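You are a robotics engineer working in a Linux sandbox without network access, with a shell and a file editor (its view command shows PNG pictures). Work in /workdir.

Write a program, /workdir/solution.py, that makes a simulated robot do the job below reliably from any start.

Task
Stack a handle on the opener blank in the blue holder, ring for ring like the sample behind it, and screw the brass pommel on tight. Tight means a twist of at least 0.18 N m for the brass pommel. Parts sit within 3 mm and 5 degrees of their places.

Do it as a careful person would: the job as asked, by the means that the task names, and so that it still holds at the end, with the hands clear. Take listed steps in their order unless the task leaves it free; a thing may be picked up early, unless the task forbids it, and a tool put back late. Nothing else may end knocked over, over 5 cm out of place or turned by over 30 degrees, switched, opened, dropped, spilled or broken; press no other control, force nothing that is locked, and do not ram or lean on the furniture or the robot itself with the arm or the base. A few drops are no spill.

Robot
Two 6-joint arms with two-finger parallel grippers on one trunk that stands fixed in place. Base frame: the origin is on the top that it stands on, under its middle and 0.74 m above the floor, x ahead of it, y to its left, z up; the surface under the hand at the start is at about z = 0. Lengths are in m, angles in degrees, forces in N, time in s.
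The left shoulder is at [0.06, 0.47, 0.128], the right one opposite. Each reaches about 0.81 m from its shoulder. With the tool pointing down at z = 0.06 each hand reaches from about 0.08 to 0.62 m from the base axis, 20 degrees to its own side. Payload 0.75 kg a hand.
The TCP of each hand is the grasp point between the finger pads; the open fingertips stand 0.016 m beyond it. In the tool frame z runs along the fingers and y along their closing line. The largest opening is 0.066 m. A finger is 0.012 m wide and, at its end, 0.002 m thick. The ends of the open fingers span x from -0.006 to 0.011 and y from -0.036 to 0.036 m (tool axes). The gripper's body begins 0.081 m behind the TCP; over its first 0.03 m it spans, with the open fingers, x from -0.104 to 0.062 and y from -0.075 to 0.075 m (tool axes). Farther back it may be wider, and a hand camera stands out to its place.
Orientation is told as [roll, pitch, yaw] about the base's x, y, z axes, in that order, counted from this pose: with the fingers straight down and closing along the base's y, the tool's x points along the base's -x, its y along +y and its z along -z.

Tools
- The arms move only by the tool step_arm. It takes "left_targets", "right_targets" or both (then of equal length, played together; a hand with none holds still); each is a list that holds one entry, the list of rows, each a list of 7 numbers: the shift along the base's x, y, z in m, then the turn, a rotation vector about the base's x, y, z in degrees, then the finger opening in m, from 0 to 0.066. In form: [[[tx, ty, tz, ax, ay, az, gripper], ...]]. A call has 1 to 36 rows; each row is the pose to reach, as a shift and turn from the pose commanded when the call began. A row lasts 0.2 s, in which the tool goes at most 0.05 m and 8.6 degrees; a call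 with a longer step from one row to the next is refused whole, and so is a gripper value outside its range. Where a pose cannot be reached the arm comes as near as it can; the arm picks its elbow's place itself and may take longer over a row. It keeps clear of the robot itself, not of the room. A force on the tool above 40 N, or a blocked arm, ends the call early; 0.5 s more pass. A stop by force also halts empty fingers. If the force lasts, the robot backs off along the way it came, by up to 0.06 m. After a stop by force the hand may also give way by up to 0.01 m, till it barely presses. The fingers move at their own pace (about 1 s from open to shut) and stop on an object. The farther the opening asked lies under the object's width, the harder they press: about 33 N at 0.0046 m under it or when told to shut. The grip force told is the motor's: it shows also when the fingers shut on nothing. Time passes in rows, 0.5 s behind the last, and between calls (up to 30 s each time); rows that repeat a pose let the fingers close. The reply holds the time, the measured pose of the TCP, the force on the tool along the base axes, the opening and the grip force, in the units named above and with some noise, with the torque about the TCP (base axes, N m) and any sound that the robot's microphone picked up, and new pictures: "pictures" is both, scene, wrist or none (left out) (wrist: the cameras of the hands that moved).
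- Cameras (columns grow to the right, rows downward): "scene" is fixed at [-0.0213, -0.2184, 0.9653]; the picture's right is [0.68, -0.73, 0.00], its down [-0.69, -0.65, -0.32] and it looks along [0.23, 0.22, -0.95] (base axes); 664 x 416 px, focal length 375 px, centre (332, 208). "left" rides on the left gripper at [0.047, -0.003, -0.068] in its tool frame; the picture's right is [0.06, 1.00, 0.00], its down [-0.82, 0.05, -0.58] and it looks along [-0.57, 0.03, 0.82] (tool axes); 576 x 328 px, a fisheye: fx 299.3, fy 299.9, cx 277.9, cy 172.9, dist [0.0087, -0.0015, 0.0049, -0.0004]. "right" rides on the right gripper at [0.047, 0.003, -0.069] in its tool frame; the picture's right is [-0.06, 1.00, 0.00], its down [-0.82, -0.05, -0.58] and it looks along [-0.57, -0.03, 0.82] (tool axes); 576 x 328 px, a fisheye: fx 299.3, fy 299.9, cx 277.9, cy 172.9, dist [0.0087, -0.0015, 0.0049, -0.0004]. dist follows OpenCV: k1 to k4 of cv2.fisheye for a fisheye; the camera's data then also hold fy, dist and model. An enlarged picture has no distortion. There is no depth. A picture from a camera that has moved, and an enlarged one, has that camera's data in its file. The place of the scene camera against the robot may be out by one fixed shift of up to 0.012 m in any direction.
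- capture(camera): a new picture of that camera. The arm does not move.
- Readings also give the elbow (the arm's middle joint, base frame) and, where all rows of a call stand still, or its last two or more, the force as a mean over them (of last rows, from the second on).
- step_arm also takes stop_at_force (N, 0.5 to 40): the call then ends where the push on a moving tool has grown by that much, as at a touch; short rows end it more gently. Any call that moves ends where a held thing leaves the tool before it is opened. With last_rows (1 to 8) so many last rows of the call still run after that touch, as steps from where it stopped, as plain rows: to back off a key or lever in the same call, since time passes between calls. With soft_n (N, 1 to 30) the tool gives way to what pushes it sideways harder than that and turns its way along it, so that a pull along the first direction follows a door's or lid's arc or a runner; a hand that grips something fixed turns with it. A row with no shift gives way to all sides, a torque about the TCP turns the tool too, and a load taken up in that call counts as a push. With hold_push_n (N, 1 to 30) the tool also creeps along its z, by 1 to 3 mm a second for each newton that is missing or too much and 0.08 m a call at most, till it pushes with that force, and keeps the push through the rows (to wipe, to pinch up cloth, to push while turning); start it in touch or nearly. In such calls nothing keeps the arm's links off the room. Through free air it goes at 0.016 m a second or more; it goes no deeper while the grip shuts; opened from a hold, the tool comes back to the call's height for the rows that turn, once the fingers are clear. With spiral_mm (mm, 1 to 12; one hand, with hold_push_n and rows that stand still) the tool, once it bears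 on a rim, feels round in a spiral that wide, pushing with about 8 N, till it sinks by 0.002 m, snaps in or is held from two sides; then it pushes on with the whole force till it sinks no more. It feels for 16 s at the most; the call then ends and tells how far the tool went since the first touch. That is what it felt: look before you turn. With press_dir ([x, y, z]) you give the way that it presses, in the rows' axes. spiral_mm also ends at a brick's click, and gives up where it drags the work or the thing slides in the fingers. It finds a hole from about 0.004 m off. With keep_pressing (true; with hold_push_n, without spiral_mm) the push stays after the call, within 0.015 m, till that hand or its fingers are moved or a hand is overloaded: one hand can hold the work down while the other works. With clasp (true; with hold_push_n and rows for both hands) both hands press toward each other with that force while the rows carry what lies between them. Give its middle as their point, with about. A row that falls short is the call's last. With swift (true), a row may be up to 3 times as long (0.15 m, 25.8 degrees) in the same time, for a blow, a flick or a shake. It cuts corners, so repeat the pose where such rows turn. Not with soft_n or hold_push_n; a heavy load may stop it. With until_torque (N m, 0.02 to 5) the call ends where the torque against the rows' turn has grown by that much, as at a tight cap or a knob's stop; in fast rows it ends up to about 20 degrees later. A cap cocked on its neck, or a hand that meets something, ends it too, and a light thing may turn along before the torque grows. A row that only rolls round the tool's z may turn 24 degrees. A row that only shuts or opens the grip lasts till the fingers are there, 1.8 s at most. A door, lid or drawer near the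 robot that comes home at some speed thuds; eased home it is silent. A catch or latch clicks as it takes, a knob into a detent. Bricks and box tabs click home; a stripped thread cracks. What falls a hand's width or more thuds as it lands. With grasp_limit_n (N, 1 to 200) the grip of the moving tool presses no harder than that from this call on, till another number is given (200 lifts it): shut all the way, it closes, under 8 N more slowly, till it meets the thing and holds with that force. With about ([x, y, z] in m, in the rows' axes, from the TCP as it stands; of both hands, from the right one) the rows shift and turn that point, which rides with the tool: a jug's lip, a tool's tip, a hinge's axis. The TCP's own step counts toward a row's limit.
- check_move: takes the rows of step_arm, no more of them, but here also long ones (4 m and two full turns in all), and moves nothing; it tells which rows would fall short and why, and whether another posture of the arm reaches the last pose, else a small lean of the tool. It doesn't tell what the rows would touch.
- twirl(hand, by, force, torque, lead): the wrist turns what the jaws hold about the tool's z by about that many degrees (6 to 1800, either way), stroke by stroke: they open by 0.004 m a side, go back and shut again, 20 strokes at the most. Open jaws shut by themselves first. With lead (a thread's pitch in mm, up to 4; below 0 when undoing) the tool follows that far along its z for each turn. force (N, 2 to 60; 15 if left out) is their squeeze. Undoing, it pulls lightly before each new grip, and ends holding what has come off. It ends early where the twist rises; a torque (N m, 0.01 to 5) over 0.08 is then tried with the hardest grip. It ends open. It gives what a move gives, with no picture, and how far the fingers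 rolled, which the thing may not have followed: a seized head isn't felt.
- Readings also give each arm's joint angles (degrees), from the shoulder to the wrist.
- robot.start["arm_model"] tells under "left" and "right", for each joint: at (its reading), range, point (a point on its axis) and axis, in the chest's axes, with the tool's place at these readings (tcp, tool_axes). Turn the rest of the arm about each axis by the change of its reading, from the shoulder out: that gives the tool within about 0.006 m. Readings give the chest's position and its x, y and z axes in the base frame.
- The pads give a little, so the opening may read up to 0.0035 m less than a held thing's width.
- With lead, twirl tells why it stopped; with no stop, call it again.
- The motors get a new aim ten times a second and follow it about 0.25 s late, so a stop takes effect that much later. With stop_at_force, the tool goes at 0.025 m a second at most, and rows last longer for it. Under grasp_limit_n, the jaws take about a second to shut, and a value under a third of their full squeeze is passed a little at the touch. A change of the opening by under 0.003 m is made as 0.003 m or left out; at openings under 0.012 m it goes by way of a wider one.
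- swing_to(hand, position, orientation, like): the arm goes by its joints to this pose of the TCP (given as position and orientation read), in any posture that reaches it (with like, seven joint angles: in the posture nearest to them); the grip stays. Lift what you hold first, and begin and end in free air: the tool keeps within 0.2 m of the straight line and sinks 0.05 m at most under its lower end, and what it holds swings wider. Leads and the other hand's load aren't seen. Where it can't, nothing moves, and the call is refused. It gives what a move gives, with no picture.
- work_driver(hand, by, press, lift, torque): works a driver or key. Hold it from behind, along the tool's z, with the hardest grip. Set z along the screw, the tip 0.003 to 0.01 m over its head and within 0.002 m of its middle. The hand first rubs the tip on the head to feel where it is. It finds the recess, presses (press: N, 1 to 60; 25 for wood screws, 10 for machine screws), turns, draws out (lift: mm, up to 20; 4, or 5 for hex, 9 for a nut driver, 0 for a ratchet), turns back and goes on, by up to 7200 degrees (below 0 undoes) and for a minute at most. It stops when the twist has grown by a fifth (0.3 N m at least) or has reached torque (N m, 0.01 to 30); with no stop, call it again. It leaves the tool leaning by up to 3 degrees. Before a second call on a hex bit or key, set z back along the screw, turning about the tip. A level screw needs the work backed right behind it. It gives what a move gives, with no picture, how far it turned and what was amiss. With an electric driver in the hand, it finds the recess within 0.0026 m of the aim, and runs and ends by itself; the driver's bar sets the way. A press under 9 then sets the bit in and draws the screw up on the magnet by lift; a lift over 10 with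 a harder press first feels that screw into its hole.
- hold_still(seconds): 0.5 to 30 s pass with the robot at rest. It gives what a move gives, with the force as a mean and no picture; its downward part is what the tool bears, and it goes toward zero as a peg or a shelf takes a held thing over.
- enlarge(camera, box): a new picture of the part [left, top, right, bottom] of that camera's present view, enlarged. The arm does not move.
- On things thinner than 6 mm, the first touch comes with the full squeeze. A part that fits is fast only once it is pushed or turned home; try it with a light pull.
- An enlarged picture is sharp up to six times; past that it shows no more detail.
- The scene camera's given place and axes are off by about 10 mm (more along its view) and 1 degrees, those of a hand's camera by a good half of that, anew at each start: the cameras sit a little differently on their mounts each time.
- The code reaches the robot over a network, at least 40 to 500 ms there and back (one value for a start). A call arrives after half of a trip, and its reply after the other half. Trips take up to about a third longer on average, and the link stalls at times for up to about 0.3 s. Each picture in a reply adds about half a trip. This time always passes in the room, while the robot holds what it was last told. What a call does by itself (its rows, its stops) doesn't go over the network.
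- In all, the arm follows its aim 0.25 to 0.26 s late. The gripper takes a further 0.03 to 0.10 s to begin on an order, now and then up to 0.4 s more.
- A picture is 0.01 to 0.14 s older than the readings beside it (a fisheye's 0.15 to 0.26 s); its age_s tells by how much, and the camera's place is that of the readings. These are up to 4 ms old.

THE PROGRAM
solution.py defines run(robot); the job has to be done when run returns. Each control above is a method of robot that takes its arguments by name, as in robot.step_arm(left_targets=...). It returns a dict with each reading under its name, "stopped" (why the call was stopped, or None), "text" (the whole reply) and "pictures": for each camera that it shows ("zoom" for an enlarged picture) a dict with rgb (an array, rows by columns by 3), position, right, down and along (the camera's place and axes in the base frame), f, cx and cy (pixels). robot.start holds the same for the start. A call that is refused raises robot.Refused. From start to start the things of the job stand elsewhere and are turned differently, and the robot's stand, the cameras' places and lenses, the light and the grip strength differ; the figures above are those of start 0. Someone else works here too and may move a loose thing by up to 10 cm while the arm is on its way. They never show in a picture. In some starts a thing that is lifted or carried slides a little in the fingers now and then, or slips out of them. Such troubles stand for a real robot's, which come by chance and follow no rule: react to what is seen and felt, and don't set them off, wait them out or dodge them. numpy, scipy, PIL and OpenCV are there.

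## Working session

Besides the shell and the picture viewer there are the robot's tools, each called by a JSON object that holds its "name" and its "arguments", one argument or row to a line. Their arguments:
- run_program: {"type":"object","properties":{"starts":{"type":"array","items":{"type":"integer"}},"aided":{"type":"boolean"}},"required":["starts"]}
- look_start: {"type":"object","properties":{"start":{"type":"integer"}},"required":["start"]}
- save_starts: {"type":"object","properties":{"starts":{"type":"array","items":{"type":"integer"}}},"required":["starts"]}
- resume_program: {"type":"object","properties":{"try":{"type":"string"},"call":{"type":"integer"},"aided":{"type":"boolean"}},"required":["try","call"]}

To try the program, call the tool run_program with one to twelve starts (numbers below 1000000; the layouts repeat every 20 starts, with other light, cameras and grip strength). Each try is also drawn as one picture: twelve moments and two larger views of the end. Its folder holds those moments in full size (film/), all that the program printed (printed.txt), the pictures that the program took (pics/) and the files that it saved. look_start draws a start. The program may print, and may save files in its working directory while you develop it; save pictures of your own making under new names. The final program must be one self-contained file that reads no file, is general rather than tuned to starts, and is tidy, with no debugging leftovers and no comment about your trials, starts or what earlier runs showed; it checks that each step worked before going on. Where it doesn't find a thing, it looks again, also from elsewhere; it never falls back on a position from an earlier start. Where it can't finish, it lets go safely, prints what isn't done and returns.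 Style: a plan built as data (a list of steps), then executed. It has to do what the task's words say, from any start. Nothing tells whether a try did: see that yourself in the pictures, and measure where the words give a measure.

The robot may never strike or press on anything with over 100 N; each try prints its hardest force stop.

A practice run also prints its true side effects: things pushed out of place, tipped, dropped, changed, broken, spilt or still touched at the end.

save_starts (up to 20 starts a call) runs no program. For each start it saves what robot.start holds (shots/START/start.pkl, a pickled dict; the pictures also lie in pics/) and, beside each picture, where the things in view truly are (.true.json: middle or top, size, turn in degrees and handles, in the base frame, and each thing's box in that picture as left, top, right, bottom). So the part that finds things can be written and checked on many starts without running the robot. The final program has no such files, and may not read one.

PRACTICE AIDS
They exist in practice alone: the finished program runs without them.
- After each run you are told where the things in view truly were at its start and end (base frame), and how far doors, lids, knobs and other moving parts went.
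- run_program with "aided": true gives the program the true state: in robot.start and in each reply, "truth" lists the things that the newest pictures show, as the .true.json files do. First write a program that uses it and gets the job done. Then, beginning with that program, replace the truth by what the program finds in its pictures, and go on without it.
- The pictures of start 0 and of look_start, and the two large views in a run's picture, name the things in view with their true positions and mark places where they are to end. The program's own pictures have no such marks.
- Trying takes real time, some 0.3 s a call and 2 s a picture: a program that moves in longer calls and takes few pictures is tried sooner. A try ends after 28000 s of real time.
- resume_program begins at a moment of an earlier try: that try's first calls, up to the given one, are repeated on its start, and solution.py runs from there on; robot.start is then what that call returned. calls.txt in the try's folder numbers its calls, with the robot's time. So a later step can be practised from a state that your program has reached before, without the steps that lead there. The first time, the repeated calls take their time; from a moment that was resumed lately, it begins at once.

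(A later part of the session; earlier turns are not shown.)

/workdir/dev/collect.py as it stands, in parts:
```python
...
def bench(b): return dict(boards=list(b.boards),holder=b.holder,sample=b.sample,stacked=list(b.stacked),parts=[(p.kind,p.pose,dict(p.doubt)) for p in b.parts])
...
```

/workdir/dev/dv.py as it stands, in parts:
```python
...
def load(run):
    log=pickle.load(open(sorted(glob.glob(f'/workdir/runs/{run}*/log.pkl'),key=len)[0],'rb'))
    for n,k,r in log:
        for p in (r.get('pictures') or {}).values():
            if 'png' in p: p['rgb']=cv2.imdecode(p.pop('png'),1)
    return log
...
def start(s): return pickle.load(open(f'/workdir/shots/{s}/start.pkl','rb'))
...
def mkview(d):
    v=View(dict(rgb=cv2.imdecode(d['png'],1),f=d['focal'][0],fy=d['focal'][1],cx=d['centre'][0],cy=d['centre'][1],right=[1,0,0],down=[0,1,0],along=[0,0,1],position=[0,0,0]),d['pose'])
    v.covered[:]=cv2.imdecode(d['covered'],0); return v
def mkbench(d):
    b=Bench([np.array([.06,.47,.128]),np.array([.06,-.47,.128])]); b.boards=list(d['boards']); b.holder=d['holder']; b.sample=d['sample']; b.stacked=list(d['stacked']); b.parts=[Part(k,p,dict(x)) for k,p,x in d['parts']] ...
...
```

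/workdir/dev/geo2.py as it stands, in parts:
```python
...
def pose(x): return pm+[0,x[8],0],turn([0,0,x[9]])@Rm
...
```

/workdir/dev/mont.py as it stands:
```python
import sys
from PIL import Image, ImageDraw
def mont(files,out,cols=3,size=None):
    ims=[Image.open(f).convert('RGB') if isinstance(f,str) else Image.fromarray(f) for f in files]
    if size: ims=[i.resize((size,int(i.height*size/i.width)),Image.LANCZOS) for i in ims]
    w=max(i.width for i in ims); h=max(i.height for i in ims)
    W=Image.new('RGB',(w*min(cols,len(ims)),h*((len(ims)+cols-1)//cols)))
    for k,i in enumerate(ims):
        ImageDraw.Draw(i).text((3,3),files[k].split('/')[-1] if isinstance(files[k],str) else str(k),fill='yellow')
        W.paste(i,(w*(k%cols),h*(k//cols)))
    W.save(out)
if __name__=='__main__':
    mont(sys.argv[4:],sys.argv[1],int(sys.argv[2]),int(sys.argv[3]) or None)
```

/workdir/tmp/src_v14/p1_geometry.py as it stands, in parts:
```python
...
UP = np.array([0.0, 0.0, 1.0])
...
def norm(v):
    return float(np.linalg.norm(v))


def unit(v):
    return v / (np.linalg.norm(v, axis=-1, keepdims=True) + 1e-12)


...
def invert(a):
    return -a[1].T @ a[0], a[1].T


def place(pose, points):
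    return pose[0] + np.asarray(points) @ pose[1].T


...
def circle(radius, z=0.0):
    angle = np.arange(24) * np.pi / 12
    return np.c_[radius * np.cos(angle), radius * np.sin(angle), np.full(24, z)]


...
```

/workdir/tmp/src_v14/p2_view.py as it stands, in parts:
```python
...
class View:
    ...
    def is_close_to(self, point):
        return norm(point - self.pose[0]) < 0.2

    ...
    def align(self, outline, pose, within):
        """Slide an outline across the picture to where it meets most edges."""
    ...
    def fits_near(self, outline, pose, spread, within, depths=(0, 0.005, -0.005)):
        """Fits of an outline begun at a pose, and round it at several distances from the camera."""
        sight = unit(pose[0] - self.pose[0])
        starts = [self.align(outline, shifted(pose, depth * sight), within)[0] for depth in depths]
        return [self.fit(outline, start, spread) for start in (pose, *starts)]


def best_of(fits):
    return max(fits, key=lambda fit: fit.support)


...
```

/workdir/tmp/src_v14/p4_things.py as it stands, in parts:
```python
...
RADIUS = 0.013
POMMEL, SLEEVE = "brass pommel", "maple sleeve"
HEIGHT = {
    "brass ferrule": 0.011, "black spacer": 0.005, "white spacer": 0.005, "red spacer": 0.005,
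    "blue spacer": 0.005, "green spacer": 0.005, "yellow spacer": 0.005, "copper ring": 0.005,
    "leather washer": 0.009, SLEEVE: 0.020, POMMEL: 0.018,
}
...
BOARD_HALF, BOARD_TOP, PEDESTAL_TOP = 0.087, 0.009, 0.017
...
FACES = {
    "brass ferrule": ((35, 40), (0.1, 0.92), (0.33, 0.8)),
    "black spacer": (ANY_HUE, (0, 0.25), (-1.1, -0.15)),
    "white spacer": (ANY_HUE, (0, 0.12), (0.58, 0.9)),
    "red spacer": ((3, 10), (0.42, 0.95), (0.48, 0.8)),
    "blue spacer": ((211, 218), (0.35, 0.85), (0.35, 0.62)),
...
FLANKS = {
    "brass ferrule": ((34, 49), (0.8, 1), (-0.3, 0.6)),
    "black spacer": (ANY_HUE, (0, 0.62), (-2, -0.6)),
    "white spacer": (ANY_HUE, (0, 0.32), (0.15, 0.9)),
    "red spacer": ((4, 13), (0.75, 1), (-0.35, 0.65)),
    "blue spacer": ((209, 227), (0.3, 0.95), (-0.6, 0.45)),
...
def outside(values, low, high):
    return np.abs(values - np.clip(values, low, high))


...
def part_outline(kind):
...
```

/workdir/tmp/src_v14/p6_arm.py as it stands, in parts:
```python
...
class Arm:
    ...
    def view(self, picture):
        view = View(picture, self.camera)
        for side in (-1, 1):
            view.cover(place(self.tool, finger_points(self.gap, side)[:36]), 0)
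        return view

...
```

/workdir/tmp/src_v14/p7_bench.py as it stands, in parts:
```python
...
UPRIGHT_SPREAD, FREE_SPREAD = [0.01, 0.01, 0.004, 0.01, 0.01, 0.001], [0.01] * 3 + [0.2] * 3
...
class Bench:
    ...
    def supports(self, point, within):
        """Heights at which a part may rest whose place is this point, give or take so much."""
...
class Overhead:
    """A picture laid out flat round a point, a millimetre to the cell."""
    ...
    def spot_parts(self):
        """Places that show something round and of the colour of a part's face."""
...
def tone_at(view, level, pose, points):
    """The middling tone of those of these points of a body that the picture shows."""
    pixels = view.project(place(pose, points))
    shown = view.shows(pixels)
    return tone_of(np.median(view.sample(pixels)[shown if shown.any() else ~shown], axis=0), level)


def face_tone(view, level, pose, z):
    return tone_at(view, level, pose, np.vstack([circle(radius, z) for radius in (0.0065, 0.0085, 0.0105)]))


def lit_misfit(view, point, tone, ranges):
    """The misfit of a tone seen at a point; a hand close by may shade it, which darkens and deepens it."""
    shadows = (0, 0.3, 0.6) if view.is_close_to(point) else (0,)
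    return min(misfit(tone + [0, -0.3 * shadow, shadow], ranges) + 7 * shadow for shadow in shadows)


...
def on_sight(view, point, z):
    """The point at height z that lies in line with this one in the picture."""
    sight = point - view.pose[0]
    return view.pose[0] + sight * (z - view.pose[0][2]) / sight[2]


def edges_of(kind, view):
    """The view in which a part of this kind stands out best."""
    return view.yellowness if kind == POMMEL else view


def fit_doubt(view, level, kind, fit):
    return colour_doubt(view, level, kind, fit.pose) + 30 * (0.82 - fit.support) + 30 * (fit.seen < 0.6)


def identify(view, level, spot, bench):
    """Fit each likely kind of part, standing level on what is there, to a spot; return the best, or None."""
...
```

View /workdir/tmp/m.png

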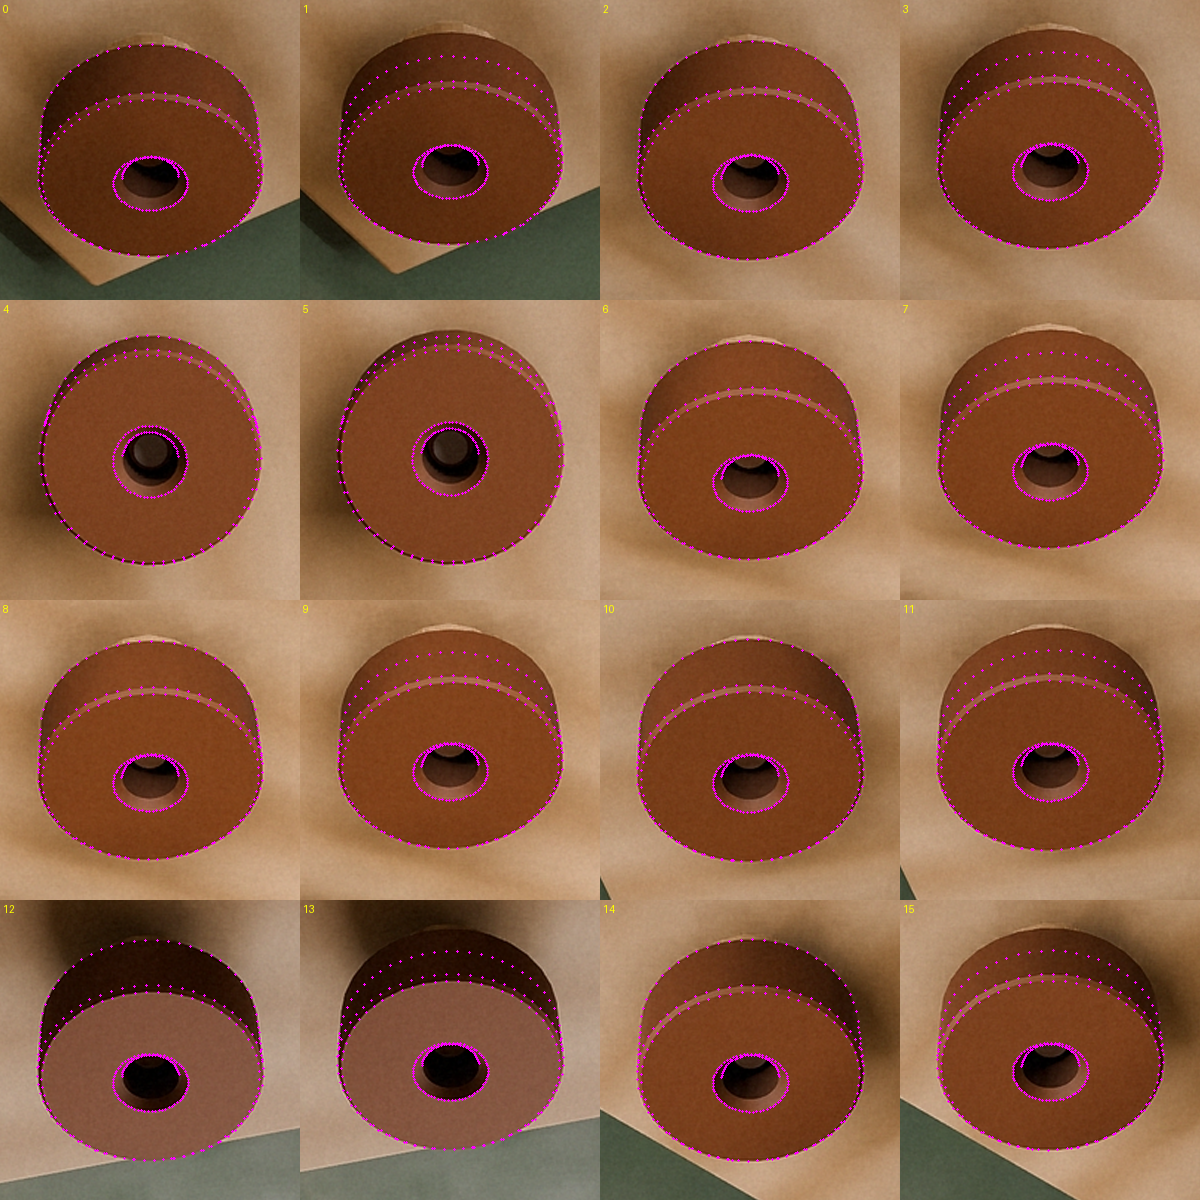

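```bash
cd /workdir/dev; export OMP_NUM_THREADS=1; ls ../runs/03[67]*/log.pkl | sed 's/.*runs.//;s/.log.pkl//' | tr '\n' ' '; ls ../tmp/src_v1*; sed -n 1,60p tr.py; cat ../src/p2*.py
```

```text
036_start21 036_start23 036_start41 036_start43 036_start57 036_start59 036_start60 036_start62 036_start64 036_start65 036_start66 036_start75 037_start61 037_start63 037_start67 037_start68 037_start69 037_start72 037_start73 037_start74 037_start76 037_start77 037_start78 037_start79 ../tmp/src_v1:
p0_head.py
p1_geometry.py
p2_view.py
p3_kin.py
p4_things.py
p5_find.py
p6_arm.py
p7_bench.py
p8_survey.py
p9_hands.py

../tmp/src_v10:
p0_head.py
p1_geometry.py
p2_view.py
p3_kin.py
p4_things.py
p5_find.py
p6_arm.py
p7_bench.py
p8_survey.py
p9_hands.py
pa_build.py

../tmp/src_v10b:
p0_head.py
p1_geometry.py
p2_view.py
p3_kin.py
p4_things.py
p5_find.py
p6_arm.py
p7_bench.py
p8_survey.py
p9_hands.py
pa_build.py

../tmp/src_v11:
p0_head.py
p1_geometry.py
p2_view.py
p3_kin.py
p4_things.py
p5_find.py
p6_arm.py
p7_bench.py
p8_survey.py
p9_hands.py
pa_build.py

../tmp/src_v12:
p0_head.py
p1_geometry.py
p2_view.py
p3_kin.py
p4_things.py
p5_find.py
p6_arm.py
p7_bench.py
p8_survey.py
p9_hands.py
pa_build.py

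../tmp/src_v13:
p0_head.py
p1_geometry.py
p2_view.py
p3_kin.py
p4_things.py
p5_find.py
p6_arm.py
p7_bench.py
p8_survey.py
p9_hands.py
pa_build.py

../tmp/src_v14:
p0_head.py
p1_geometry.py
p2_view.py
p3_kin.py
p4_things.py
p5_find.py
p6_arm.py
p7_bench.py
p8_survey.py
p9_hands.py
pa_build.py
"""tr.py RUN from to : replay the run's own solution with a trace"""
from dv import *
import types,io,contextlib
def module(run,own=True):
    d=sorted(glob.glob(f'/workdir/runs/{run}*/log.pkl'),key=len)[0][:-8]
    src=open(d+'/solution.py').read() if own else ''.join(open(f).read() for f in sorted(glob.glob('/workdir/src/p*.py')))
    if 'import pickle as _pk' in src: src=src[:src.index('import pickle as _pk')]
    src=src.replace("    job = Job(robot)","    global job; job = Job(robot)")
    M=types.ModuleType('m'); sys.modules['m']=M; exec(compile(src,d+'/solution.py','exec'),M.__dict__); return M
def mm(v): return np.round(np.array(v)*1000,1)
def wrap(o,n,after=None,before=None):
    f=getattr(o,n)
    def g(*a,**k):
        s=before and before(*a,**k)
        r=f(*a,**k)
        if after: after(r,s,*a,**k)
        return r
    setattr(o,n,g)
def trace(run,a=0,b=9999,own=True,level=2,hook=None):
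    M=module(run,own); L=load(run); R=Replay(L[:b+1])
    def P(*x,**k):
        if R.i>=a: print(f'[{R.i} t{next(L[j][2]["t"] for j in range(min(R.i,len(L)-1),-1,-1) if "t" in L[j][2]):.0f}]',*x)
    M.print=lambda *x:P('!!',*x); M.P=P; M.R=R
    if level>1: wrap(M.Arm,'play',lambda r,s,arm,path,*x,**k:P(' play',arm.side[0],len(path),'err',mm(arm.tool[0]-arm.linkage.forward(path[-1])[0]),'dq',np.degrees(arm.q-path[-1]).round(2),'move',np.degrees(path[-1]-s).round(2)),lambda arm,*x,**k:arm.q)
    wrap(M.Arm,'settle',lambda r,s,arm,goal,pt,*x:P('settle',r,mm(arm.miss(goal,pt))))
    wrap(M.Job,'inspect',lambda r,s,J,arm,p:P('inspect',arm.side[0],r.kind,mm(r.pose[0]),'tilt %.0f'%degrees_between(r.axis,UP),'drift',mm(arm.drift)))
    wrap(M.Job,'pick',None,lambda J,g,*x:P('PICK',g.arm.side[0],g.part.kind,mm(g.part.pose[0]),'cost %.2f'%g.cost,'tilt %.0f'%degrees_between(-g.pose[1][:,2],UP),'mid',mm(place(invert(g.pose),g.part.pose[0])),'tilts',getattr(g,'tilts',x)))
    wrap(M.Job,'measure_load',lambda r,s,J,arm,v,**k:P('load',mm(arm.load.pose[0]),arm.load.axis.round(2),'was',mm(s.pose[0]),s.axis.round(2)),lambda J,arm,v,**k:arm.load)
    wrap(M.Job,'measure_tip',lambda r,s,J,*x:P('tip',mm(J.rod_end(x[0]) if hasattr(J,'rod_end') else J.bench.tip)))
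    wrap(M.Job,'set_down',None,lambda J,arm,*x:P('SET DOWN',arm.side))
    wrap(M.Job,'search',None,lambda J,*x,**k:P('SEARCH',x,k))
    if hasattr(M.Job,'look_closer'): wrap(M.Job,'look_closer',None,lambda J,*x,**k:P('CLOSER',mm(x[0]),x[1]))
    if hook: hook(M,P)
    try: M.run(R)
    except End as e: print('End',e)
    return M,L
if __name__=='__main__':
    A=sys.argv[2:]; trace(sys.argv[1],int(A[0]) if A else 0,int(A[1]) if A[1:] else 9999,level=int(A[2]) if A[2:] else 2)

# ---------------------------------------------------------------- pictures

@dataclass
class Fit:
    """A body's pose in a picture, and how well its edges bear that out."""
    pose: tuple
    information: np.ndarray
    support: float
    weaker_half: float
    seen: float


class View:
    """A picture together with the lens and the place of its camera."""

    def __init__(self, picture, pose=None):
        self.image = picture["rgb"].astype(np.float32)
        self.size = np.array(self.image.shape[1::-1])
        self.focal = np.array([picture["f"], picture.get("fy", picture["f"])], float)
        self.centre = np.array([picture["cx"], picture["cy"]], float)
        self.fisheye = picture["dist"] if picture.get("model") == "fisheye" else None
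        axes = np.array([picture["right"], picture["down"], picture["along"]]).T
        told = np.array(picture["position"], float), Rotation.from_matrix(axes).as_matrix()
        self.pose = pose or told
        self.covered = np.zeros(self.image.shape[:2], np.uint8)
        self._grain = {}

    @cached_property
    def yellowness(self):
        """The same view showing how yellow things are: brass stands out even where it mirrors the table."""
        red, green, blue = cv2.split(cv2.GaussianBlur(self.image, (0, 0), 0.6) + 20)
        other = copy(self)
        other.image, other._grain = np.dstack([80 * np.log((red + green) / 2 / blue), 0.3 * red]), {}
        return other

    def pixels(self, points):
        """Pixels of points that are given in the camera's frame."""
        if self.fisheye is None:
            flat = points[..., :2] / np.maximum(points[..., 2:], 1e-4)
        else:
            off_axis = np.hypot(points[..., 0], points[..., 1]) + 1e-12
            angle = np.arctan2(off_axis, points[..., 2])
            bent = angle * np.polyval([*self.fisheye[::-1], 1], np.minimum(angle, 1.5) ** 2)
            flat = points[..., :2] * (bent / off_axis)[..., None]
        return flat * self.focal + self.centre

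    def project(self, points):
        return self.pixels((np.asarray(points) - self.pose[0]) @ self.pose[1])

    def scale(self, point):
        """Pixels per metre at a point."""
        return self.focal[0] / norm(point - self.pose[0])

    def is_close_to(self, point):
        return norm(point - self.pose[0]) < 0.2

    def sample(self, pixels, image=None, blend=cv2.INTER_LINEAR):
        image = self.image if image is None else image
        grid = np.clip(pixels, -9, 9999).astype(np.float32).reshape(-1, pixels.shape[-2], 2)
        values = cv2.remap(image, grid, None, blend, borderMode=cv2.BORDER_REPLICATE)
        return values.reshape(*pixels.shape[:-1], -1)

    def shows(self, pixels):
        inside = ((pixels > 3) & (pixels < self.size - 4)).all(-1)
        return inside & (self.sample(pixels, self.covered, cv2.INTER_NEAREST)[..., 0] == 0)

    def cover(self, points, margin, farthest=9.0):
        """Mark what the hull of these points hides, as far as it lies before the camera and within this depth."""
        points = (points - self.pose[0]) @ self.pose[1]
        for depth, side in ((0.02, 1), (farthest, -1)):
            kept = side * (points[:, 2] - depth) > 0
            cuts = [a + (b - a) * (depth - a[2]) / (b[2] - a[2]) for a, b in product(points[kept], points[~kept])]
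            points = np.vstack([points[kept], *cuts])
        if len(points):
            hull = cv2.convexHull(self.pixels(points).astype(np.int32))
            cv2.fillConvexPoly(self.covered, hull, 1)
            cv2.polylines(self.covered, [hull], True, 1, max(1, int(2 * margin)))

    def trace(self, outline, pose):
        """An outline's offsets from the body's origin, pixels and normals."""
        points, tangents = outline(place(invert(pose), self.pose[0]))
        offsets, tangents = points @ pose[1].T, tangents @ pose[1].T
        pixels = self.project(pose[0] + offsets)
        along = unit(self.project(pose[0] + offsets + 1e-4 * tangents) - pixels)
        return offsets, pixels, np.c_[-along[:, 1], along[:, 0]]

    def edges(self, pixels, normals, reach):
        """Distance along each normal to the likeliest edge, and its strength."""
        stride = max(0.5, reach / 12)
        steps = np.arange(-reach - 3 * stride, reach + 3.1 * stride, stride)
        across = pixels[:, None] + steps[None, :, None] * normals[:, None]
        along = np.c_[normals[:, 1], -normals[:, 0]][:, None]
        strip = sum(self.sample(across + k * along, blend=cv2.INTER_CUBIC) for k in (-1, 0, 1)) / 3
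        slope = np.linalg.norm(strip[:, 4:] - strip[:, :-4], axis=2) / 2
        steps, inner = steps[3:-3], slope[:, 1:-1]
        peak = (inner >= slope[:, :-2]) & (inner > slope[:, 2:])
        best = (np.sqrt(inner) * peak * np.exp(-0.8 * (steps / reach) ** 2)).argmax(1)
        row = np.arange(len(best))
        before, at, after = (slope[row, best + k] for k in range(3))
        between = 0.5 * (before - after) / np.minimum(before - 2 * at + after, -1e-6)
        found = peak[row, best] & (at > 1.5) & self.shows(pixels)
        return (np.where(found, steps[best] + stride * between, 0),
                np.where(found, np.minimum(at / 12, 1), 0))

    def fit(self, outline, pose, spread, prior=None):
        """Pull an outline onto the picture's edges; spread bounds shift and turn."""
        prior = prior or pose
        stiffness = np.diag(1 / np.square(spread))
        scale = self.scale(pose[0])
        fine = max(2, 0.00045 * scale)
        for reach in [*np.geomspace(max(8, 0.003 * scale), fine, 6), fine]:
            offsets, pixels, normals = self.trace(outline, pose)
            distance, strength = self.edges(pixels, normals, reach)
            moved = self.project(pose[0] + offsets + 1e-5 * np.eye(3)[:, None]) - pixels
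            slope = (moved * normals).sum(2).T / 1e-5
            slope = np.c_[slope, np.cross(offsets, slope)]
            twist, pull = np.zeros(6), stiffness @ difference(prior, pose)
            for _ in range(4):
                left = distance - slope @ twist
                weight = strength / (1 + (3 * left / reach) ** 2) ** 2 * min(1, 2 * fine / reach) ** 2
                information = slope.T @ (slope * weight[:, None])
                twist = np.linalg.solve(information + stiffness, slope.T @ (weight * distance) + pull)
            pose = nudged(pose, twist)
        seen = self.shows(pixels)
        borne = np.sqrt(strength) * np.exp(-2 * ((distance - slope @ twist) / fine) ** 2)
        halves = (pixels - pixels.mean(0)) @ circle(1)[:, :2].T > 0
        weaker_half = ((borne @ halves + 1) / (np.float32(seen) @ halves + 1)).min()
        return Fit(pose, information, borne.sum() / max(seen.sum(), 1), weaker_half, seen.mean())

    def grain(self, shrink):
        """The direction of the edge at each pixel, as a doubled angle."""
        if shrink not in self._grain:
            small = cv2.resize(self.image, None, fx=1 / shrink, fy=1 / shrink, interpolation=cv2.INTER_AREA)
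            self._grain[shrink] = edge_grain(small, 1.0) * (self.covered[::shrink, ::shrink, None] == 0)[
                :small.shape[0], :small.shape[1]]
        return self._grain[shrink]

    def align(self, outline, pose, within):
        """Slide an outline across the picture to where it meets most edges."""
        shrink = 2 if self.scale(pose[0]) < 6000 else 4
        _, pixels, normals = self.trace(outline, pose)
        span = int(within * self.scale(pose[0]) / shrink) + 2
        grain = self.grain(shrink)
        cells = np.round((pixels + 0.5) / shrink - 0.5).astype(int)
        keep = ((cells >= -span) & (cells < np.array(grain.shape[1::-1]) + span)).all(1)
        if keep.sum() < 8:
            return pose, 0.0
        cells, normals = cells[keep], normals[keep]
        low, high = cells.min(0), cells.max(0) + 1
        stamp = np.zeros((*(high - low)[::-1], 2), np.float32)
        np.add.at(stamp, tuple((cells - low).T[::-1]), doubled(normals))
        grain = cv2.copyMakeBorder(grain, *[2 * span] * 4, cv2.BORDER_CONSTANT)
        grain = grain[low[1] + span:high[1] + 3 * span, low[0] + span:high[0] + 3 * span]
        score = cv2.matchTemplate(grain, stamp, cv2.TM_CCORR)
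        shift = (np.array(np.unravel_index(score.argmax(), score.shape)[::-1]) - span) * shrink
        sight = unit(pose[0] - self.pose[0])
        sideways = np.linalg.svd(sight[None])[2][1:]
        slope = (self.project(pose[0] + 1e-3 * sideways) - self.project(pose[0])).T / 1e-3
        return shifted(pose, np.linalg.solve(slope, shift) @ sideways), score.max() / len(keep)

    def fits_near(self, outline, pose, spread, within, depths=(0, 0.005, -0.005)):
        """Fits of an outline begun at a pose, and round it at several distances from the camera."""
        sight = unit(pose[0] - self.pose[0])
        starts = [self.align(outline, shifted(pose, depth * sight), within)[0] for depth in depths]
        return [self.fit(outline, start, spread) for start in (pose, *starts)]


def best_of(fits):
    return max(fits, key=lambda fit: fit.support)


def doubled(normals):
    return np.stack([normals[..., 0] ** 2 - normals[..., 1] ** 2, 2 * normals[..., 0] * normals[..., 1]], -1)


def edge_grain(image, blur):
    smooth = cv2.GaussianBlur(image, (0, 0), blur)
    slopes = np.stack([cv2.Sobel(smooth, -1, 1, 0), cv2.Sobel(smooth, -1, 0, 1)], -1) / 8
    grain = doubled(slopes).sum(2)
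    return grain / (np.linalg.norm(grain, axis=2, keepdims=True) + 30)
```

```bash
cd /workdir/dev; export OMP_NUM_THREADS=1; (timeout 560 python collect.py 037_start61 037_start63 037_start67 037_start68 037_start69 037_start72 037_start73 037_start74 037_start76 > ../tmp/c1.log 2>&1 &) ; timeout 560 python collect.py 037_start77 037_start78 037_start79 036_start57 036_start62 036_start64 036_start65 036_start66 036_start75 > ../tmp/c2.log 2>&1; cat ../tmp/c1.log ../tmp/c2.log
```

```text
037_start61 109
037_start63 102
037_start67 128
037_start68 105
037_start69 104
037_start72 104
037_start73 106
037_start74 116
037_start76 108
037_start77 102
037_start78 93
037_start79 105
036_start57 102
036_start62 105
036_start64 105
036_start65 103
036_start66 106
036_start75 102
```

```bash
cd /workdir/dev; export OMP_NUM_THREADS=1; cat > d36.py <<'E'
from dv import *
from multiprocessing import Pool
def one(f):
    R=[]
    for d in pickle.load(open(f,'rb')):
        if d['name']!='inspect' or d['out'] is None or abs(d['out'][1][2,2])<.995: continue
        v=mkview(d['view']); b=mkbench(d['bench']); k=d['kind']; pose=(d['out'][0],np.eye(3)); level=d['level']
        h=HEIGHT[k]; eye=place(invert(pose),v.pose[0]); wall=np.vstack([circle(RADIUS,s*h) for s in (-.2,0,.2)])
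        face=face_tone(v,level,pose,h*(.35 if k==POMMEL else .5)); flank=tone_at(v,level,pose,wall[wall[:,:2]@unit(eye[:2])>.7*RADIUS])
        p=identify(v,level,pose[0]+h/2*UP,b)
        sup={}
        if k in ('leather washer','copper ring'):
            for kk in ('leather washer','copper ring'):
                sup[kk]=best_of(v.fits_near(part_outline(kk),(pose[0]+(h-HEIGHT[kk])/2*UP,np.eye(3)),UPRIGHT_SPREAD,.002,[0])).support
        R.append(dict(run=d['run'],i=d['i'],kind=k,face=face,flank=flank,slant=abs(unit(eye)[2]),doubt=p and p.doubt,sup=sup,level=level))
    return R
if __name__=='__main__':
    R=sum(Pool(2).map(one,sorted(glob.glob('/workdir/tmp/sets/*.pkl'))),[])
    pickle.dump(R,open('/workdir/tmp/d36.pk','wb'))
E
time python d36.py; cat > d37.py <<'E'
from dv import *
R=pickle.load(open('/workdir/tmp/d36.pk','rb'))
for k in HEIGHT:
    r=[x for x in R if x['kind']==k]
    if not r: continue
    print(k,len(r),'none',sum(x['doubt'] is None for x in r))
    print('   face ',*np.percentile([x['face'] for x in r],[0,3,50,97,100],axis=0).T.round(2),FACES[k])
    print('   flank',*np.percentile([x['flank'] for x in r],[0,3,50,97,100],axis=0).T.round(2),FLANKS[k])
    m=sorted((min(v for kk,v in x['doubt'].items() if kk!=k)-x['doubt'][k],x['doubt'][k],x['run'],x['i'],min((v,kk) for kk,v in x['doubt'].items() if kk!=k)[1]) for x in r if x['doubt'])
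    print('   margins',[('%.1f %.1f %s %d %s'%x) for x in m[:4]])
    print('   worst own',np.sort([x[1] for x in m])[-5:].round(1))
    if r[0]['sup']: print('   sup diff',np.percentile([x['sup']['leather washer']-x['sup']['copper ring'] for x in r],[0,3,10,50,90,97,100]).round(3))
E
python d37.py
```

```text
brass ferrule 114 none 0
   face  [25.95 28.39 37.75 43.13 45.13] [0.05 0.09 0.51 0.94 0.96] [0.25 0.33 0.64 0.95 1.04] ((35, 40), (0.1, 0.92), (0.33, 0.8))
   flank [33.16 33.62 35.74 38.87 39.41] [0.89 0.95 0.97 0.97 0.98] [0.03 0.11 0.32 0.5  0.54] ((34, 49), (0.8, 1), (-0.3, 0.6))
   margins ['2.0 3.8 036_start59 24 yellow spacer', '3.7 0.6 037_start61 40 yellow spacer', '5.5 -0.5 032_start52 24 brass pommel', '5.7 -2.0 034_start46 27 maple sleeve']
   worst own [1.5 2.3 2.8 3.5 3.8]
black spacer 219 none 0
   face  [-49.06  -0.83  30.08 251.02 291.07] [0.01 0.02 0.13 0.3  0.38] [-1.4  -1.16 -0.69  0.03  0.17] ((-60, 300), (0, 0.25), (-1.1, -0.15))
   flank [21.12 24.82 30.46 37.27 57.56] [0.18 0.29 0.53 0.66 0.7 ] [-2.53 -1.62 -1.33 -1.1  -0.77] ((-60, 300), (0, 0.62), (-2, -0.6))
   margins ['6.0 7.4 034_start42 51 maple sleeve', '6.2 5.5 034_start48 48 maple sleeve', '6.7 2.9 034_start46 44 maple sleeve', '10.0 2.5 034_start47 49 maple sleeve']
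   worst own [4.  4.  4.5 5.5 7.4]
white spacer 218 none 0
   face  [-25.24   6.59  34.91 163.99 207.8 ] [0.   0.01 0.05 0.12 0.15] [0.36 0.46 0.68 0.84 0.91] ((-60, 300), (0, 0.12), (0.58, 0.9))
   flank [ 23.94  25.16  34.03  55.58 197.99] [0.02 0.05 0.17 0.39 0.45] [-0.26  0.08  0.41  0.62  0.74] ((-60, 300), (0, 0.32), (0.15, 0.9))
   margins ['5.6 0.1 034_start42 90 maple sleeve', '7.7 -0.8 036_start21 242 maple sleeve', '8.9 -0.1 034_start41 241 maple sleeve', '9.0 0.3 037_start76 84 maple sleeve']
   worst own [2.6 2.6 2.8 2.9 3.5]
red spacer 113 none 1
   face  [-0.39  1.73  5.95 10.35 10.81] [0.37 0.44 0.66 0.97 0.98] [0.29 0.42 0.64 0.82 0.87] ((3, 10), (0.42, 0.95), (0.48, 0.8))
   flank [ 5.19  7.25  9.88 12.45 21.47] [0.66 0.92 0.94 0.96 0.97] [-0.49 -0.46 -0.21  0.1   0.5 ] ((4, 13), (0.75, 1), (-0.35, 0.65))
   margins ['24.8 -1.6 030_start33 64 copper ring', '25.9 -3.2 034_start46 63 copper ring', '25.9 -1.9 036_start62 58 copper ring', '27.7 -2.3 031_start55 59 copper ring']
   worst own [-0.7 -0.3 -0.3  1.   1.5]
blue spacer 119 none 0
   face  [210.75 210.9  214.77 219.58 224.06] [0.23 0.34 0.62 0.87 0.9 ] [0.23 0.29 0.53 0.68 0.72] ((211, 218), (0.35, 0.85), (0.35, 0.62))
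   flank [208.22 213.02 217.76 224.66 228.16] [0.3  0.41 0.61 0.79 0.82] [-1.06 -0.94 -0.62 -0.    0.28] ((209, 227), (0.3, 0.95), (-0.6, 0.45))
   margins ['3.2 2.7 034_start46 249 white spacer', '16.2 -2.4 037_start74 275 white spacer', '16.3 -2.4 037_start68 246 white spacer', '19.8 -0.2 034_start48 256 white spacer']
   worst own [1.5 2.4 2.7 2.8 3.2]
copper ring 222 none 3
   face  [14.85 16.76 23.02 27.25 34.27] [0.1  0.15 0.6  0.91 0.94] [0.08 0.2  0.61 0.95 1.02] ((19, 25), (0.12, 0.85), (0.4, 0.86))
   flank [22.97 23.89 25.88 28.6  33.1 ] [0.82 0.9  0.96 0.97 0.98] [-0.82  0.07  0.32  0.51  0.62] ((21, 28), (0.62, 0.92), (0.15, 0.62))
   margins ['2.0 1.5 034_start44 136 brass ferrule', '2.9 -1.8 018_start1 203 leather washer', '3.0 -1.7 034_start46 131 leather washer', '3.3 0.3 032_start52 175 leather washer']
   worst own [2.6 2.8 3.4 4.8 7.9]
   sup diff [-0.15  -0.118 -0.097 -0.078 -0.066 -0.061 -0.053]
leather washer 452 none 0
   face  [14.25 19.09 22.3  24.92 26.  ] [0.39 0.47 0.66 0.79 0.85] [-0.59 -0.38 -0.    0.28  0.41] ((19, 24), (0.5, 0.76), (-0.1, 0.3))
   flank [17.55 19.14 22.89 25.48 26.7 ] [0.59 0.67 0.78 0.85 0.87] [-1.53 -1.28 -0.75 -0.35  0.02] ((21, 26), (0.64, 0.84), (-1.1, 0))
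   margins ['5.2 -2.0 026_start24 196 copper ring', '5.7 2.0 029_start29 238 maple sleeve', '6.6 -2.0 026_start24 88 copper ring', '7.2 0.3 028_start22 191 maple sleeve']
   worst own [5.1 5.3 5.7 6.1 8. ]
   sup diff [0.041 0.055 0.062 0.08  0.094 0.128 0.164]
maple sleeve 112 none 0
   face  [29.27 29.97 33.33 37.04 40.61] [0.14 0.19 0.36 0.57 0.62] [0.3  0.33 0.64 0.77 0.83] ((30, 35), (0.2, 0.4), (0.52, 0.8))
   flank [32.28 32.99 36.26 39.34 41.35] [0.34 0.51 0.67 0.84 0.86] [-0.64 -0.43 -0.    0.34  0.66] ((32, 38), (0.38, 0.78), (-0.45, 0.8))
   margins ['1.4 5.7 034_start40 168 brass ferrule', '1.9 5.5 034_start54 191 brass ferrule', '2.4 4.8 036_start41 154 brass ferrule', '3.0 6.1 034_start44 171 yellow spacer']
   worst own [5.9 6.1 6.3 6.7 8. ]
brass pommel 140 none 4
   face  [32.94 35.11 38.58 41.32 43.44] [0.33 0.55 0.75 0.86 0.88] [0.2  0.26 0.46 0.63 0.79] ((35, 41), (0.45, 0.87), (0.25, 0.68))
   flank [33.3  34.26 47.64 59.16 63.  ] [0.39 0.65 0.82 0.97 0.98] [-1.19 -1.03 -0.36  0.51  0.58] ((35, 59), (0.55, 1), (-0.8, 0.6))
   margins ['2.7 11.2 037_start61 298 yellow spacer', '5.4 6.0 032_start37 279 yellow spacer', '5.6 7.0 034_start54 335 yellow spacer', '5.7 7.4 031_start53 294 yellow spacer']
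   worst own [ 9.   9.2  9.5 10.9 11.2]
real	1m57.327s
user	3m25.632s
sys	0m2.282s
```

```bash
cd /workdir/dev; export OMP_NUM_THREADS=1; cat > d38.py <<'E'
from dv import *
from multiprocessing import Pool
def parts(view, level, spot, bench):
    face = face_tone(view, level, (spot, np.eye(3)), 0)
    unlike = {kind: lit_misfit(view, spot, face, FACES[kind]) for kind in HEIGHT}
    out={}
    for kind in sorted(HEIGHT, key=unlike.get)[:5]:
        edges, outline, height = edges_of(kind, view), part_outline(kind), HEIGHT[kind]
        starts = []
        for support in (0.0, BOARD_TOP, PEDESTAL_TOP):
            middle = on_sight(view, spot, support + height - (0.007 if kind == POMMEL else 0)) * [1, 1, 0]
            if support in bench.supports(middle, 0.016 if view.is_close_to(spot) else 0.008):
                starts.append(edges.align(outline, (middle + (support + height / 2) * UP, np.eye(3)), 0.005))
        if starts and unlike[kind] < 25:
            pose = max(starts, key=lambda start: start[1])[0]
            fit = edges.fit(outline, pose, [0.01, 0.01, 0.003, 0.02, 0.02, 0.001])
            afloat = outside(fit.pose[0][2] - pose[0][2], -0.005, 0.005)
            out[kind]=(fit_doubt(view, level, kind, fit) + min(6, 1500 * afloat),fit.support,fit.seen)
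    return out
def one(f):
    R=[]
    for d in pickle.load(open(f,'rb')):
        if d['name']!='inspect': continue
        v=mkview(d['view']); b=mkbench(d['bench']); k=d['kind']; level=d['level']
        ref=d['out'] or d['pose']
        if abs(ref[1][2,2])<.995: continue
        spots=Overhead(v,level,np.r_[d['pose'][0][:2],d['pose'][0][2]+HEIGHT[k]/2],0.05).spot_parts()
        spots=[s for s in spots if norm((s-ref[0])[:2])<.015]
        R.append(dict(run=d['run'],i=d['i'],kind=k,ok=d['out'] is not None,res=parts(v,level,spots[0],b) if spots else None))
    return R
if __name__=='__main__':
    R=sum(Pool(2).map(one,sorted(glob.glob('/workdir/tmp/sets/*.pkl'))),[])
    pickle.dump(R,open('/workdir/tmp/d38.pk','wb'))
E
time python d38.py; cat > d39.py <<'E'
from dv import *
R=pickle.load(open('/workdir/tmp/d38.pk','rb'))
print('no spot',[(x['run'],x['i'],x['kind'],x['ok']) for x in R if x['res'] is None and x['ok']])
print('failed',[(x['run'],x['i'],x['kind'],{k[:7]:np.round(v[:2],2).tolist() for k,v in x['res'].items()}) for x in R if x['res'] and not x['ok']])
for k in HEIGHT:
    r=[x for x in R if x['kind']==k and x['res'] and x['ok']]
    if not r: continue
    print(k,len(r),'absent',[(x['run'],x['i']) for x in r if k not in x['res']])
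    r=[x for x in r if k in x['res']]
    print('  own-best other support',np.sort([x['res'][k][1]-max([v[1] for kk,v in x['res'].items() if HEIGHT[kk]!=HEIGHT[k]]+[0]) for x in r])[:8].round(3))
    for w in (0,60,120,200):
        m=[]
        for x in r:
            top=max(v[1] for v in x['res'].values()); D={kk:v[0]+w*(top-v[1]) for kk,v in x['res'].items()}
            rv=min([(v,kk) for kk,v in D.items() if kk!=k]+[(40,'-')])
            m.append((rv[0]-D[k],D[k],x['run'],x['i'],rv[1][:7]))
        print('   w',w,[('%.1f %.1f %s %d %s'%x) for x in sorted(m)[:4]],'worst own %.1f'%max(x[1] for x in m))
E
python d39.py
```

```text
no spot [('018_start3', 160, 'copper ring', True), ('029_start32', 322, 'leather washer', True), ('032_start52', 195, 'leather washer', True), ('034_start40', 207, 'leather washer', True), ('034_start40', 225, 'leather washer', True), ('036_start43', 100, 'leather washer', True), ('037_start63', 99, 'leather washer', True), ('037_start73', 210, 'leather washer', True)]
failed [('028_start25', 157, 'maple sleeve', {'maple s': [-2.81, 0.92], 'brass f': [5.92, 0.84], 'copper ': [16.95, 0.83], 'brass p': [17.48, 0.52], 'yellow ': [18.47, 0.83]}), ('028_start25', 161, 'maple sleeve', {'maple s': [-2.79, 0.92], 'brass f': [5.69, 0.84], 'copper ': [18.08, 0.82], 'brass p': [17.5, 0.51], 'yellow ': [17.82, 0.82]}), ('029_start32', 516, 'brass pommel', {'brass f': [20.84, 0.66], 'maple s': [20.84, 0.68], 'copper ': [30.94, 0.68], 'white s': [33.51, 0.68], 'yellow ': [27.72, 0.68]}), ('029_start32', 522, 'brass pommel', {'brass f': [20.43, 0.67], 'maple s': [21.64, 0.64], 'copper ': [30.33, 0.69], 'yellow ': [23.78, 0.69], 'brass p': [24.44, 0.6]}), ('029_start32', 531, 'brass pommel', {'brass f': [21.07, 0.65], 'maple s': [21.28, 0.65], 'copper ':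 [30.28, 0.7], 'white s': [33.04, 0.7], 'yellow ': [33.19, 0.7]}), ('029_start32', 599, 'brass pommel', {'brass f': [21.28, 0.64], 'maple s': [22.16, 0.62], 'copper ': [29.88, 0.67], 'white s': [34.28, 0.67], 'yellow ': [26.99, 0.67]}), ('031_start36', 158, 'maple sleeve', {'brass p': [18.17, 0.48], 'brass f': [10.26, 0.8], 'yellow ': [17.88, 0.42], 'maple s': [3.77, 0.88], 'copper ': [32.1, 0.42]}), ('031_start36', 162, 'maple sleeve', {'brass p': [19.35, 0.48], 'brass f': [15.29, 0.79], 'yellow ': [22.63, 0.43], 'maple s': [3.81, 0.87], 'copper ': [31.52, 0.43]})]
brass ferrule 114 absent []
  own-best other support [0.048 0.054 0.055 0.056 0.057 0.058 0.063 0.064]
   w 0 ['1.7 3.8 036_start59 24 yellow ', '3.5 0.5 037_start61 40 yellow ', '5.5 -0.4 032_start52 24 brass p', '5.6 -1.9 034_start46 27 maple s'] worst own 3.8
   w 60 ['6.6 3.8 036_start59 24 yellow ', '7.5 0.5 037_start61 40 yellow ', '10.7 -1.9 034_start46 27 maple s', '10.7 -1.5 031_start55 24 maple s'] worst own 3.8
   w 120 ['11.5 0.5 037_start61 40 yellow ', '11.6 3.8 036_start59 24 yellow ', '15.3 -1.6 037_start61 42 yellow ', '15.3 -0.8 036_start62 24 maple s'] worst own 3.8
   w 200 ['16.8 0.5 037_start61 40 yellow ', '18.2 3.8 036_start59 24 yellow ', '21.0 -1.6 037_start61 42 yellow ', '21.2 3.5 034_start42 26 maple s'] worst own 3.8
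black spacer 219 absent []
  own-best other support [0.037 0.055 0.056 0.056 0.059 0.06  0.06  0.061]
   w 0 ['6.1 7.4 034_start42 51 maple s', '6.2 5.5 034_start48 48 maple s', '6.6 2.9 034_start46 44 maple s', '9.7 2.5 034_start47 49 maple s'] worst own 7.4
   w 60 ['9.1 7.4 034_start42 51 white s', '12.1 5.5 034_start48 48 copper ', '12.6 2.9 034_start46 44 maple s', '15.7 2.5 034_start47 49 maple s'] worst own 7.4
   w 120 ['9.1 7.4 034_start42 51 white s', '12.1 5.5 034_start48 48 copper ', '12.8 2.9 034_start46 44 copper ', '15.8 2.5 034_start47 49 copper '] worst own 7.4
   w 200 ['9.1 7.4 034_start42 51 white s', '12.1 5.5 034_start48 48 copper ', '12.8 2.9 034_start46 44 copper ', '15.8 2.5 034_start47 49 copper '] worst own 7.4
white spacer 218 absent []
  own-best other support [0.042 0.046 0.046 0.048 0.049 0.05  0.051 0.051]
   w 0 ['5.9 0.1 034_start42 90 maple s', '7.7 -0.8 036_start21 242 maple s', '8.9 -0.1 034_start41 241 maple s', '9.0 0.3 037_start76 84 maple s'] worst own 3.5
   w 60 ['11.3 0.1 034_start42 90 maple s', '12.0 -0.8 036_start21 242 maple s', '13.1 2.6 032_start52 234 copper ', '13.4 -0.1 034_start41 241 maple s'] worst own 3.5
   w 120 ['11.8 0.1 034_start42 90 copper ', '13.1 2.6 032_start52 234 copper ', '13.5 0.1 036_start62 78 copper ', '13.7 3.5 034_start40 96 copper '] worst own 3.5
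   w 200 ['11.8 0.1 034_start42 90 copper ', '13.1 2.6 032_start52 234 copper ', '13.5 0.1 036_start62 78 copper ', '13.7 3.5 034_start40 96 copper '] worst own 3.5
red spacer 113 absent []
  own-best other support [0.049 0.058 0.058 0.061 0.088 0.81  0.837 0.841]
   w 0 ['24.8 -1.6 030_start33 64 copper ', '25.1 14.9 029_start32 90 -', '25.9 -3.2 034_start46 63 copper ', '25.9 -1.8 036_start62 58 copper '] worst own 14.9
   w 60 ['24.8 -1.6 030_start33 64 copper ', '25.1 14.9 029_start32 90 -', '25.9 -3.2 034_start46 63 copper ', '25.9 -1.8 036_start62 58 copper '] worst own 14.9
   w 120 ['24.8 -1.6 030_start33 64 copper ', '25.1 14.9 029_start32 90 -', '25.9 -3.2 034_start46 63 copper ', '25.9 -1.8 036_start62 58 copper '] worst own 14.9
   w 200 ['24.8 -1.6 030_start33 64 copper ', '25.1 14.9 029_start32 90 -', '25.9 -3.2 034_start46 63 copper ', '25.9 -1.8 036_start62 58 copper '] worst own 14.9
blue spacer 119 absent []
  own-best other support [0.07  0.821 0.822 0.828 0.829 0.834 0.836 0.844]
   w 0 ['3.3 2.5 034_start46 249 white s', '16.2 -2.4 037_start74 275 white s', '16.3 -2.3 037_start68 246 white s', '19.8 -0.2 034_start48 256 white s'] worst own 3.2
   w 60 ['3.3 2.5 034_start46 249 white s', '16.2 -2.4 037_start74 275 white s', '16.3 -2.3 037_start68 246 white s', '19.8 -0.2 034_start48 256 white s'] worst own 3.2
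   w 120 ['3.3 2.5 034_start46 249 white s', '16.2 -2.4 037_start74 275 white s', '16.3 -2.3 037_start68 246 white s', '19.8 -0.2 034_start48 256 white s'] worst own 3.2
   w 200 ['3.3 2.5 034_start46 249 white s', '16.2 -2.4 037_start74 275 white s', '16.3 -2.3 037_start68 246 white s', '19.8 -0.2 034_start48 256 white s'] worst own 3.2
copper ring 221 absent []
  own-best other support [0.052 0.052 0.054 0.057 0.057 0.057 0.058 0.058]
   w 0 ['0.2 14.2 029_start32 264 leather', '2.1 1.5 034_start44 136 brass f', '2.9 -1.8 018_start1 203 leather', '3.0 -1.7 034_start46 131 leather'] worst own 15.2
   w 60 ['3.8 14.2 029_start32 264 leather', '6.1 -1.7 034_start46 131 leather', '6.9 -1.8 018_start1 203 leather', '7.1 -1.7 036_start21 175 leather'] worst own 15.2
   w 120 ['7.3 14.2 029_start32 264 leather', '9.3 -1.7 034_start46 131 leather', '10.6 -1.7 036_start21 175 leather', '11.0 -1.8 018_start1 203 leather'] worst own 15.2
   w 200 ['12.0 14.2 029_start32 264 leather', '13.5 -1.7 034_start46 131 leather', '14.9 -1.4 028_start28 143 white s', '15.0 -0.3 036_start62 173 white s'] worst own 15.2
leather washer 445 absent []
  own-best other support [0.029 0.03  0.034 0.035 0.038 0.039 0.039 0.04 ]
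   w 0 ['5.2 -2.0 026_start24 196 copper ', '5.7 2.0 029_start29 238 maple s', '6.6 -2.0 026_start24 88 copper ', '7.1 0.3 028_start22 191 maple s'] worst own 5.7
   w 60 ['9.4 -2.0 026_start24 196 copper ', '10.9 -2.7 026_start24 179 copper ', '10.9 -2.0 026_start24 88 copper ', '11.2 -0.8 034_start54 102 copper '] worst own 5.7
   w 120 ['13.7 -2.0 026_start24 196 copper ', '14.5 -2.7 026_start24 179 copper ', '15.2 -0.8 034_start54 102 copper ', '15.3 -2.0 026_start24 88 copper '] worst own 5.7
   w 200 ['19.3 -2.0 026_start24 196 copper ', '19.4 -2.7 026_start24 179 copper ', '20.6 -0.8 034_start54 102 copper ', '20.9 -2.0 034_start46 115 copper '] worst own 5.7
maple sleeve 112 absent []
  own-best other support [-0.217  0.026  0.034  0.052  0.053  0.061  0.062  0.063]
   w 0 ['-25.7 42.1 036_start64 153 brass p', '1.4 6.1 034_start54 191 brass f', '1.4 5.7 034_start40 168 brass f', '2.7 4.5 036_start41 154 brass f'] worst own 42.1
   w 60 ['-38.7 55.2 036_start64 153 brass p', '3.4 5.7 034_start40 168 brass f', '6.4 6.1 034_start54 191 brass f', '6.4 4.5 036_start41 154 brass f'] worst own 55.2
   w 120 ['-51.7 68.2 036_start64 153 brass p', '5.5 5.7 034_start40 168 brass f', '8.7 0.9 026_start20 146 brass f', '10.1 4.5 036_start41 154 brass f'] worst own 68.2
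   w 200 ['-69.1 85.6 036_start64 153 brass p', '8.2 5.7 034_start40 168 brass f', '10.7 0.9 026_start20 146 brass f', '15.1 4.5 036_start41 154 brass f'] worst own 85.6
brass pommel 140 absent []
  own-best other support [-0.126 -0.077 -0.073 -0.07  -0.047  0.012  0.077  0.101]
   w 0 ['-0.6 18.5 026_start27 284 brass f', '0.3 18.9 029_start32 571 yellow ', '1.8 12.5 029_start32 541 yellow ', '3.0 10.8 037_start61 298 yellow '] worst own 18.9
   w 60 ['-1.1 16.9 029_start32 541 yellow ', '0.8 15.8 029_start32 597 yellow ', '1.0 18.9 029_start32 571 yellow ', '7.6 11.5 029_start32 569 yellow '] worst own 18.9
   w 120 ['-6.7 23.4 029_start32 597 yellow ', '-4.0 21.3 029_start32 541 yellow ', '1.7 18.9 029_start32 571 yellow ', '3.4 15.7 029_start32 569 yellow '] worst own 23.4
   w 200 ['-16.8 33.4 029_start32 597 yellow ', '-7.8 27.2 029_start32 541 yellow ', '-2.2 21.3 029_start32 569 yellow ', '2.7 18.9 029_start32 571 yellow '] worst own 33.4
real	2m4.743s
user	3m42.022s
sys	0m3.373s
```

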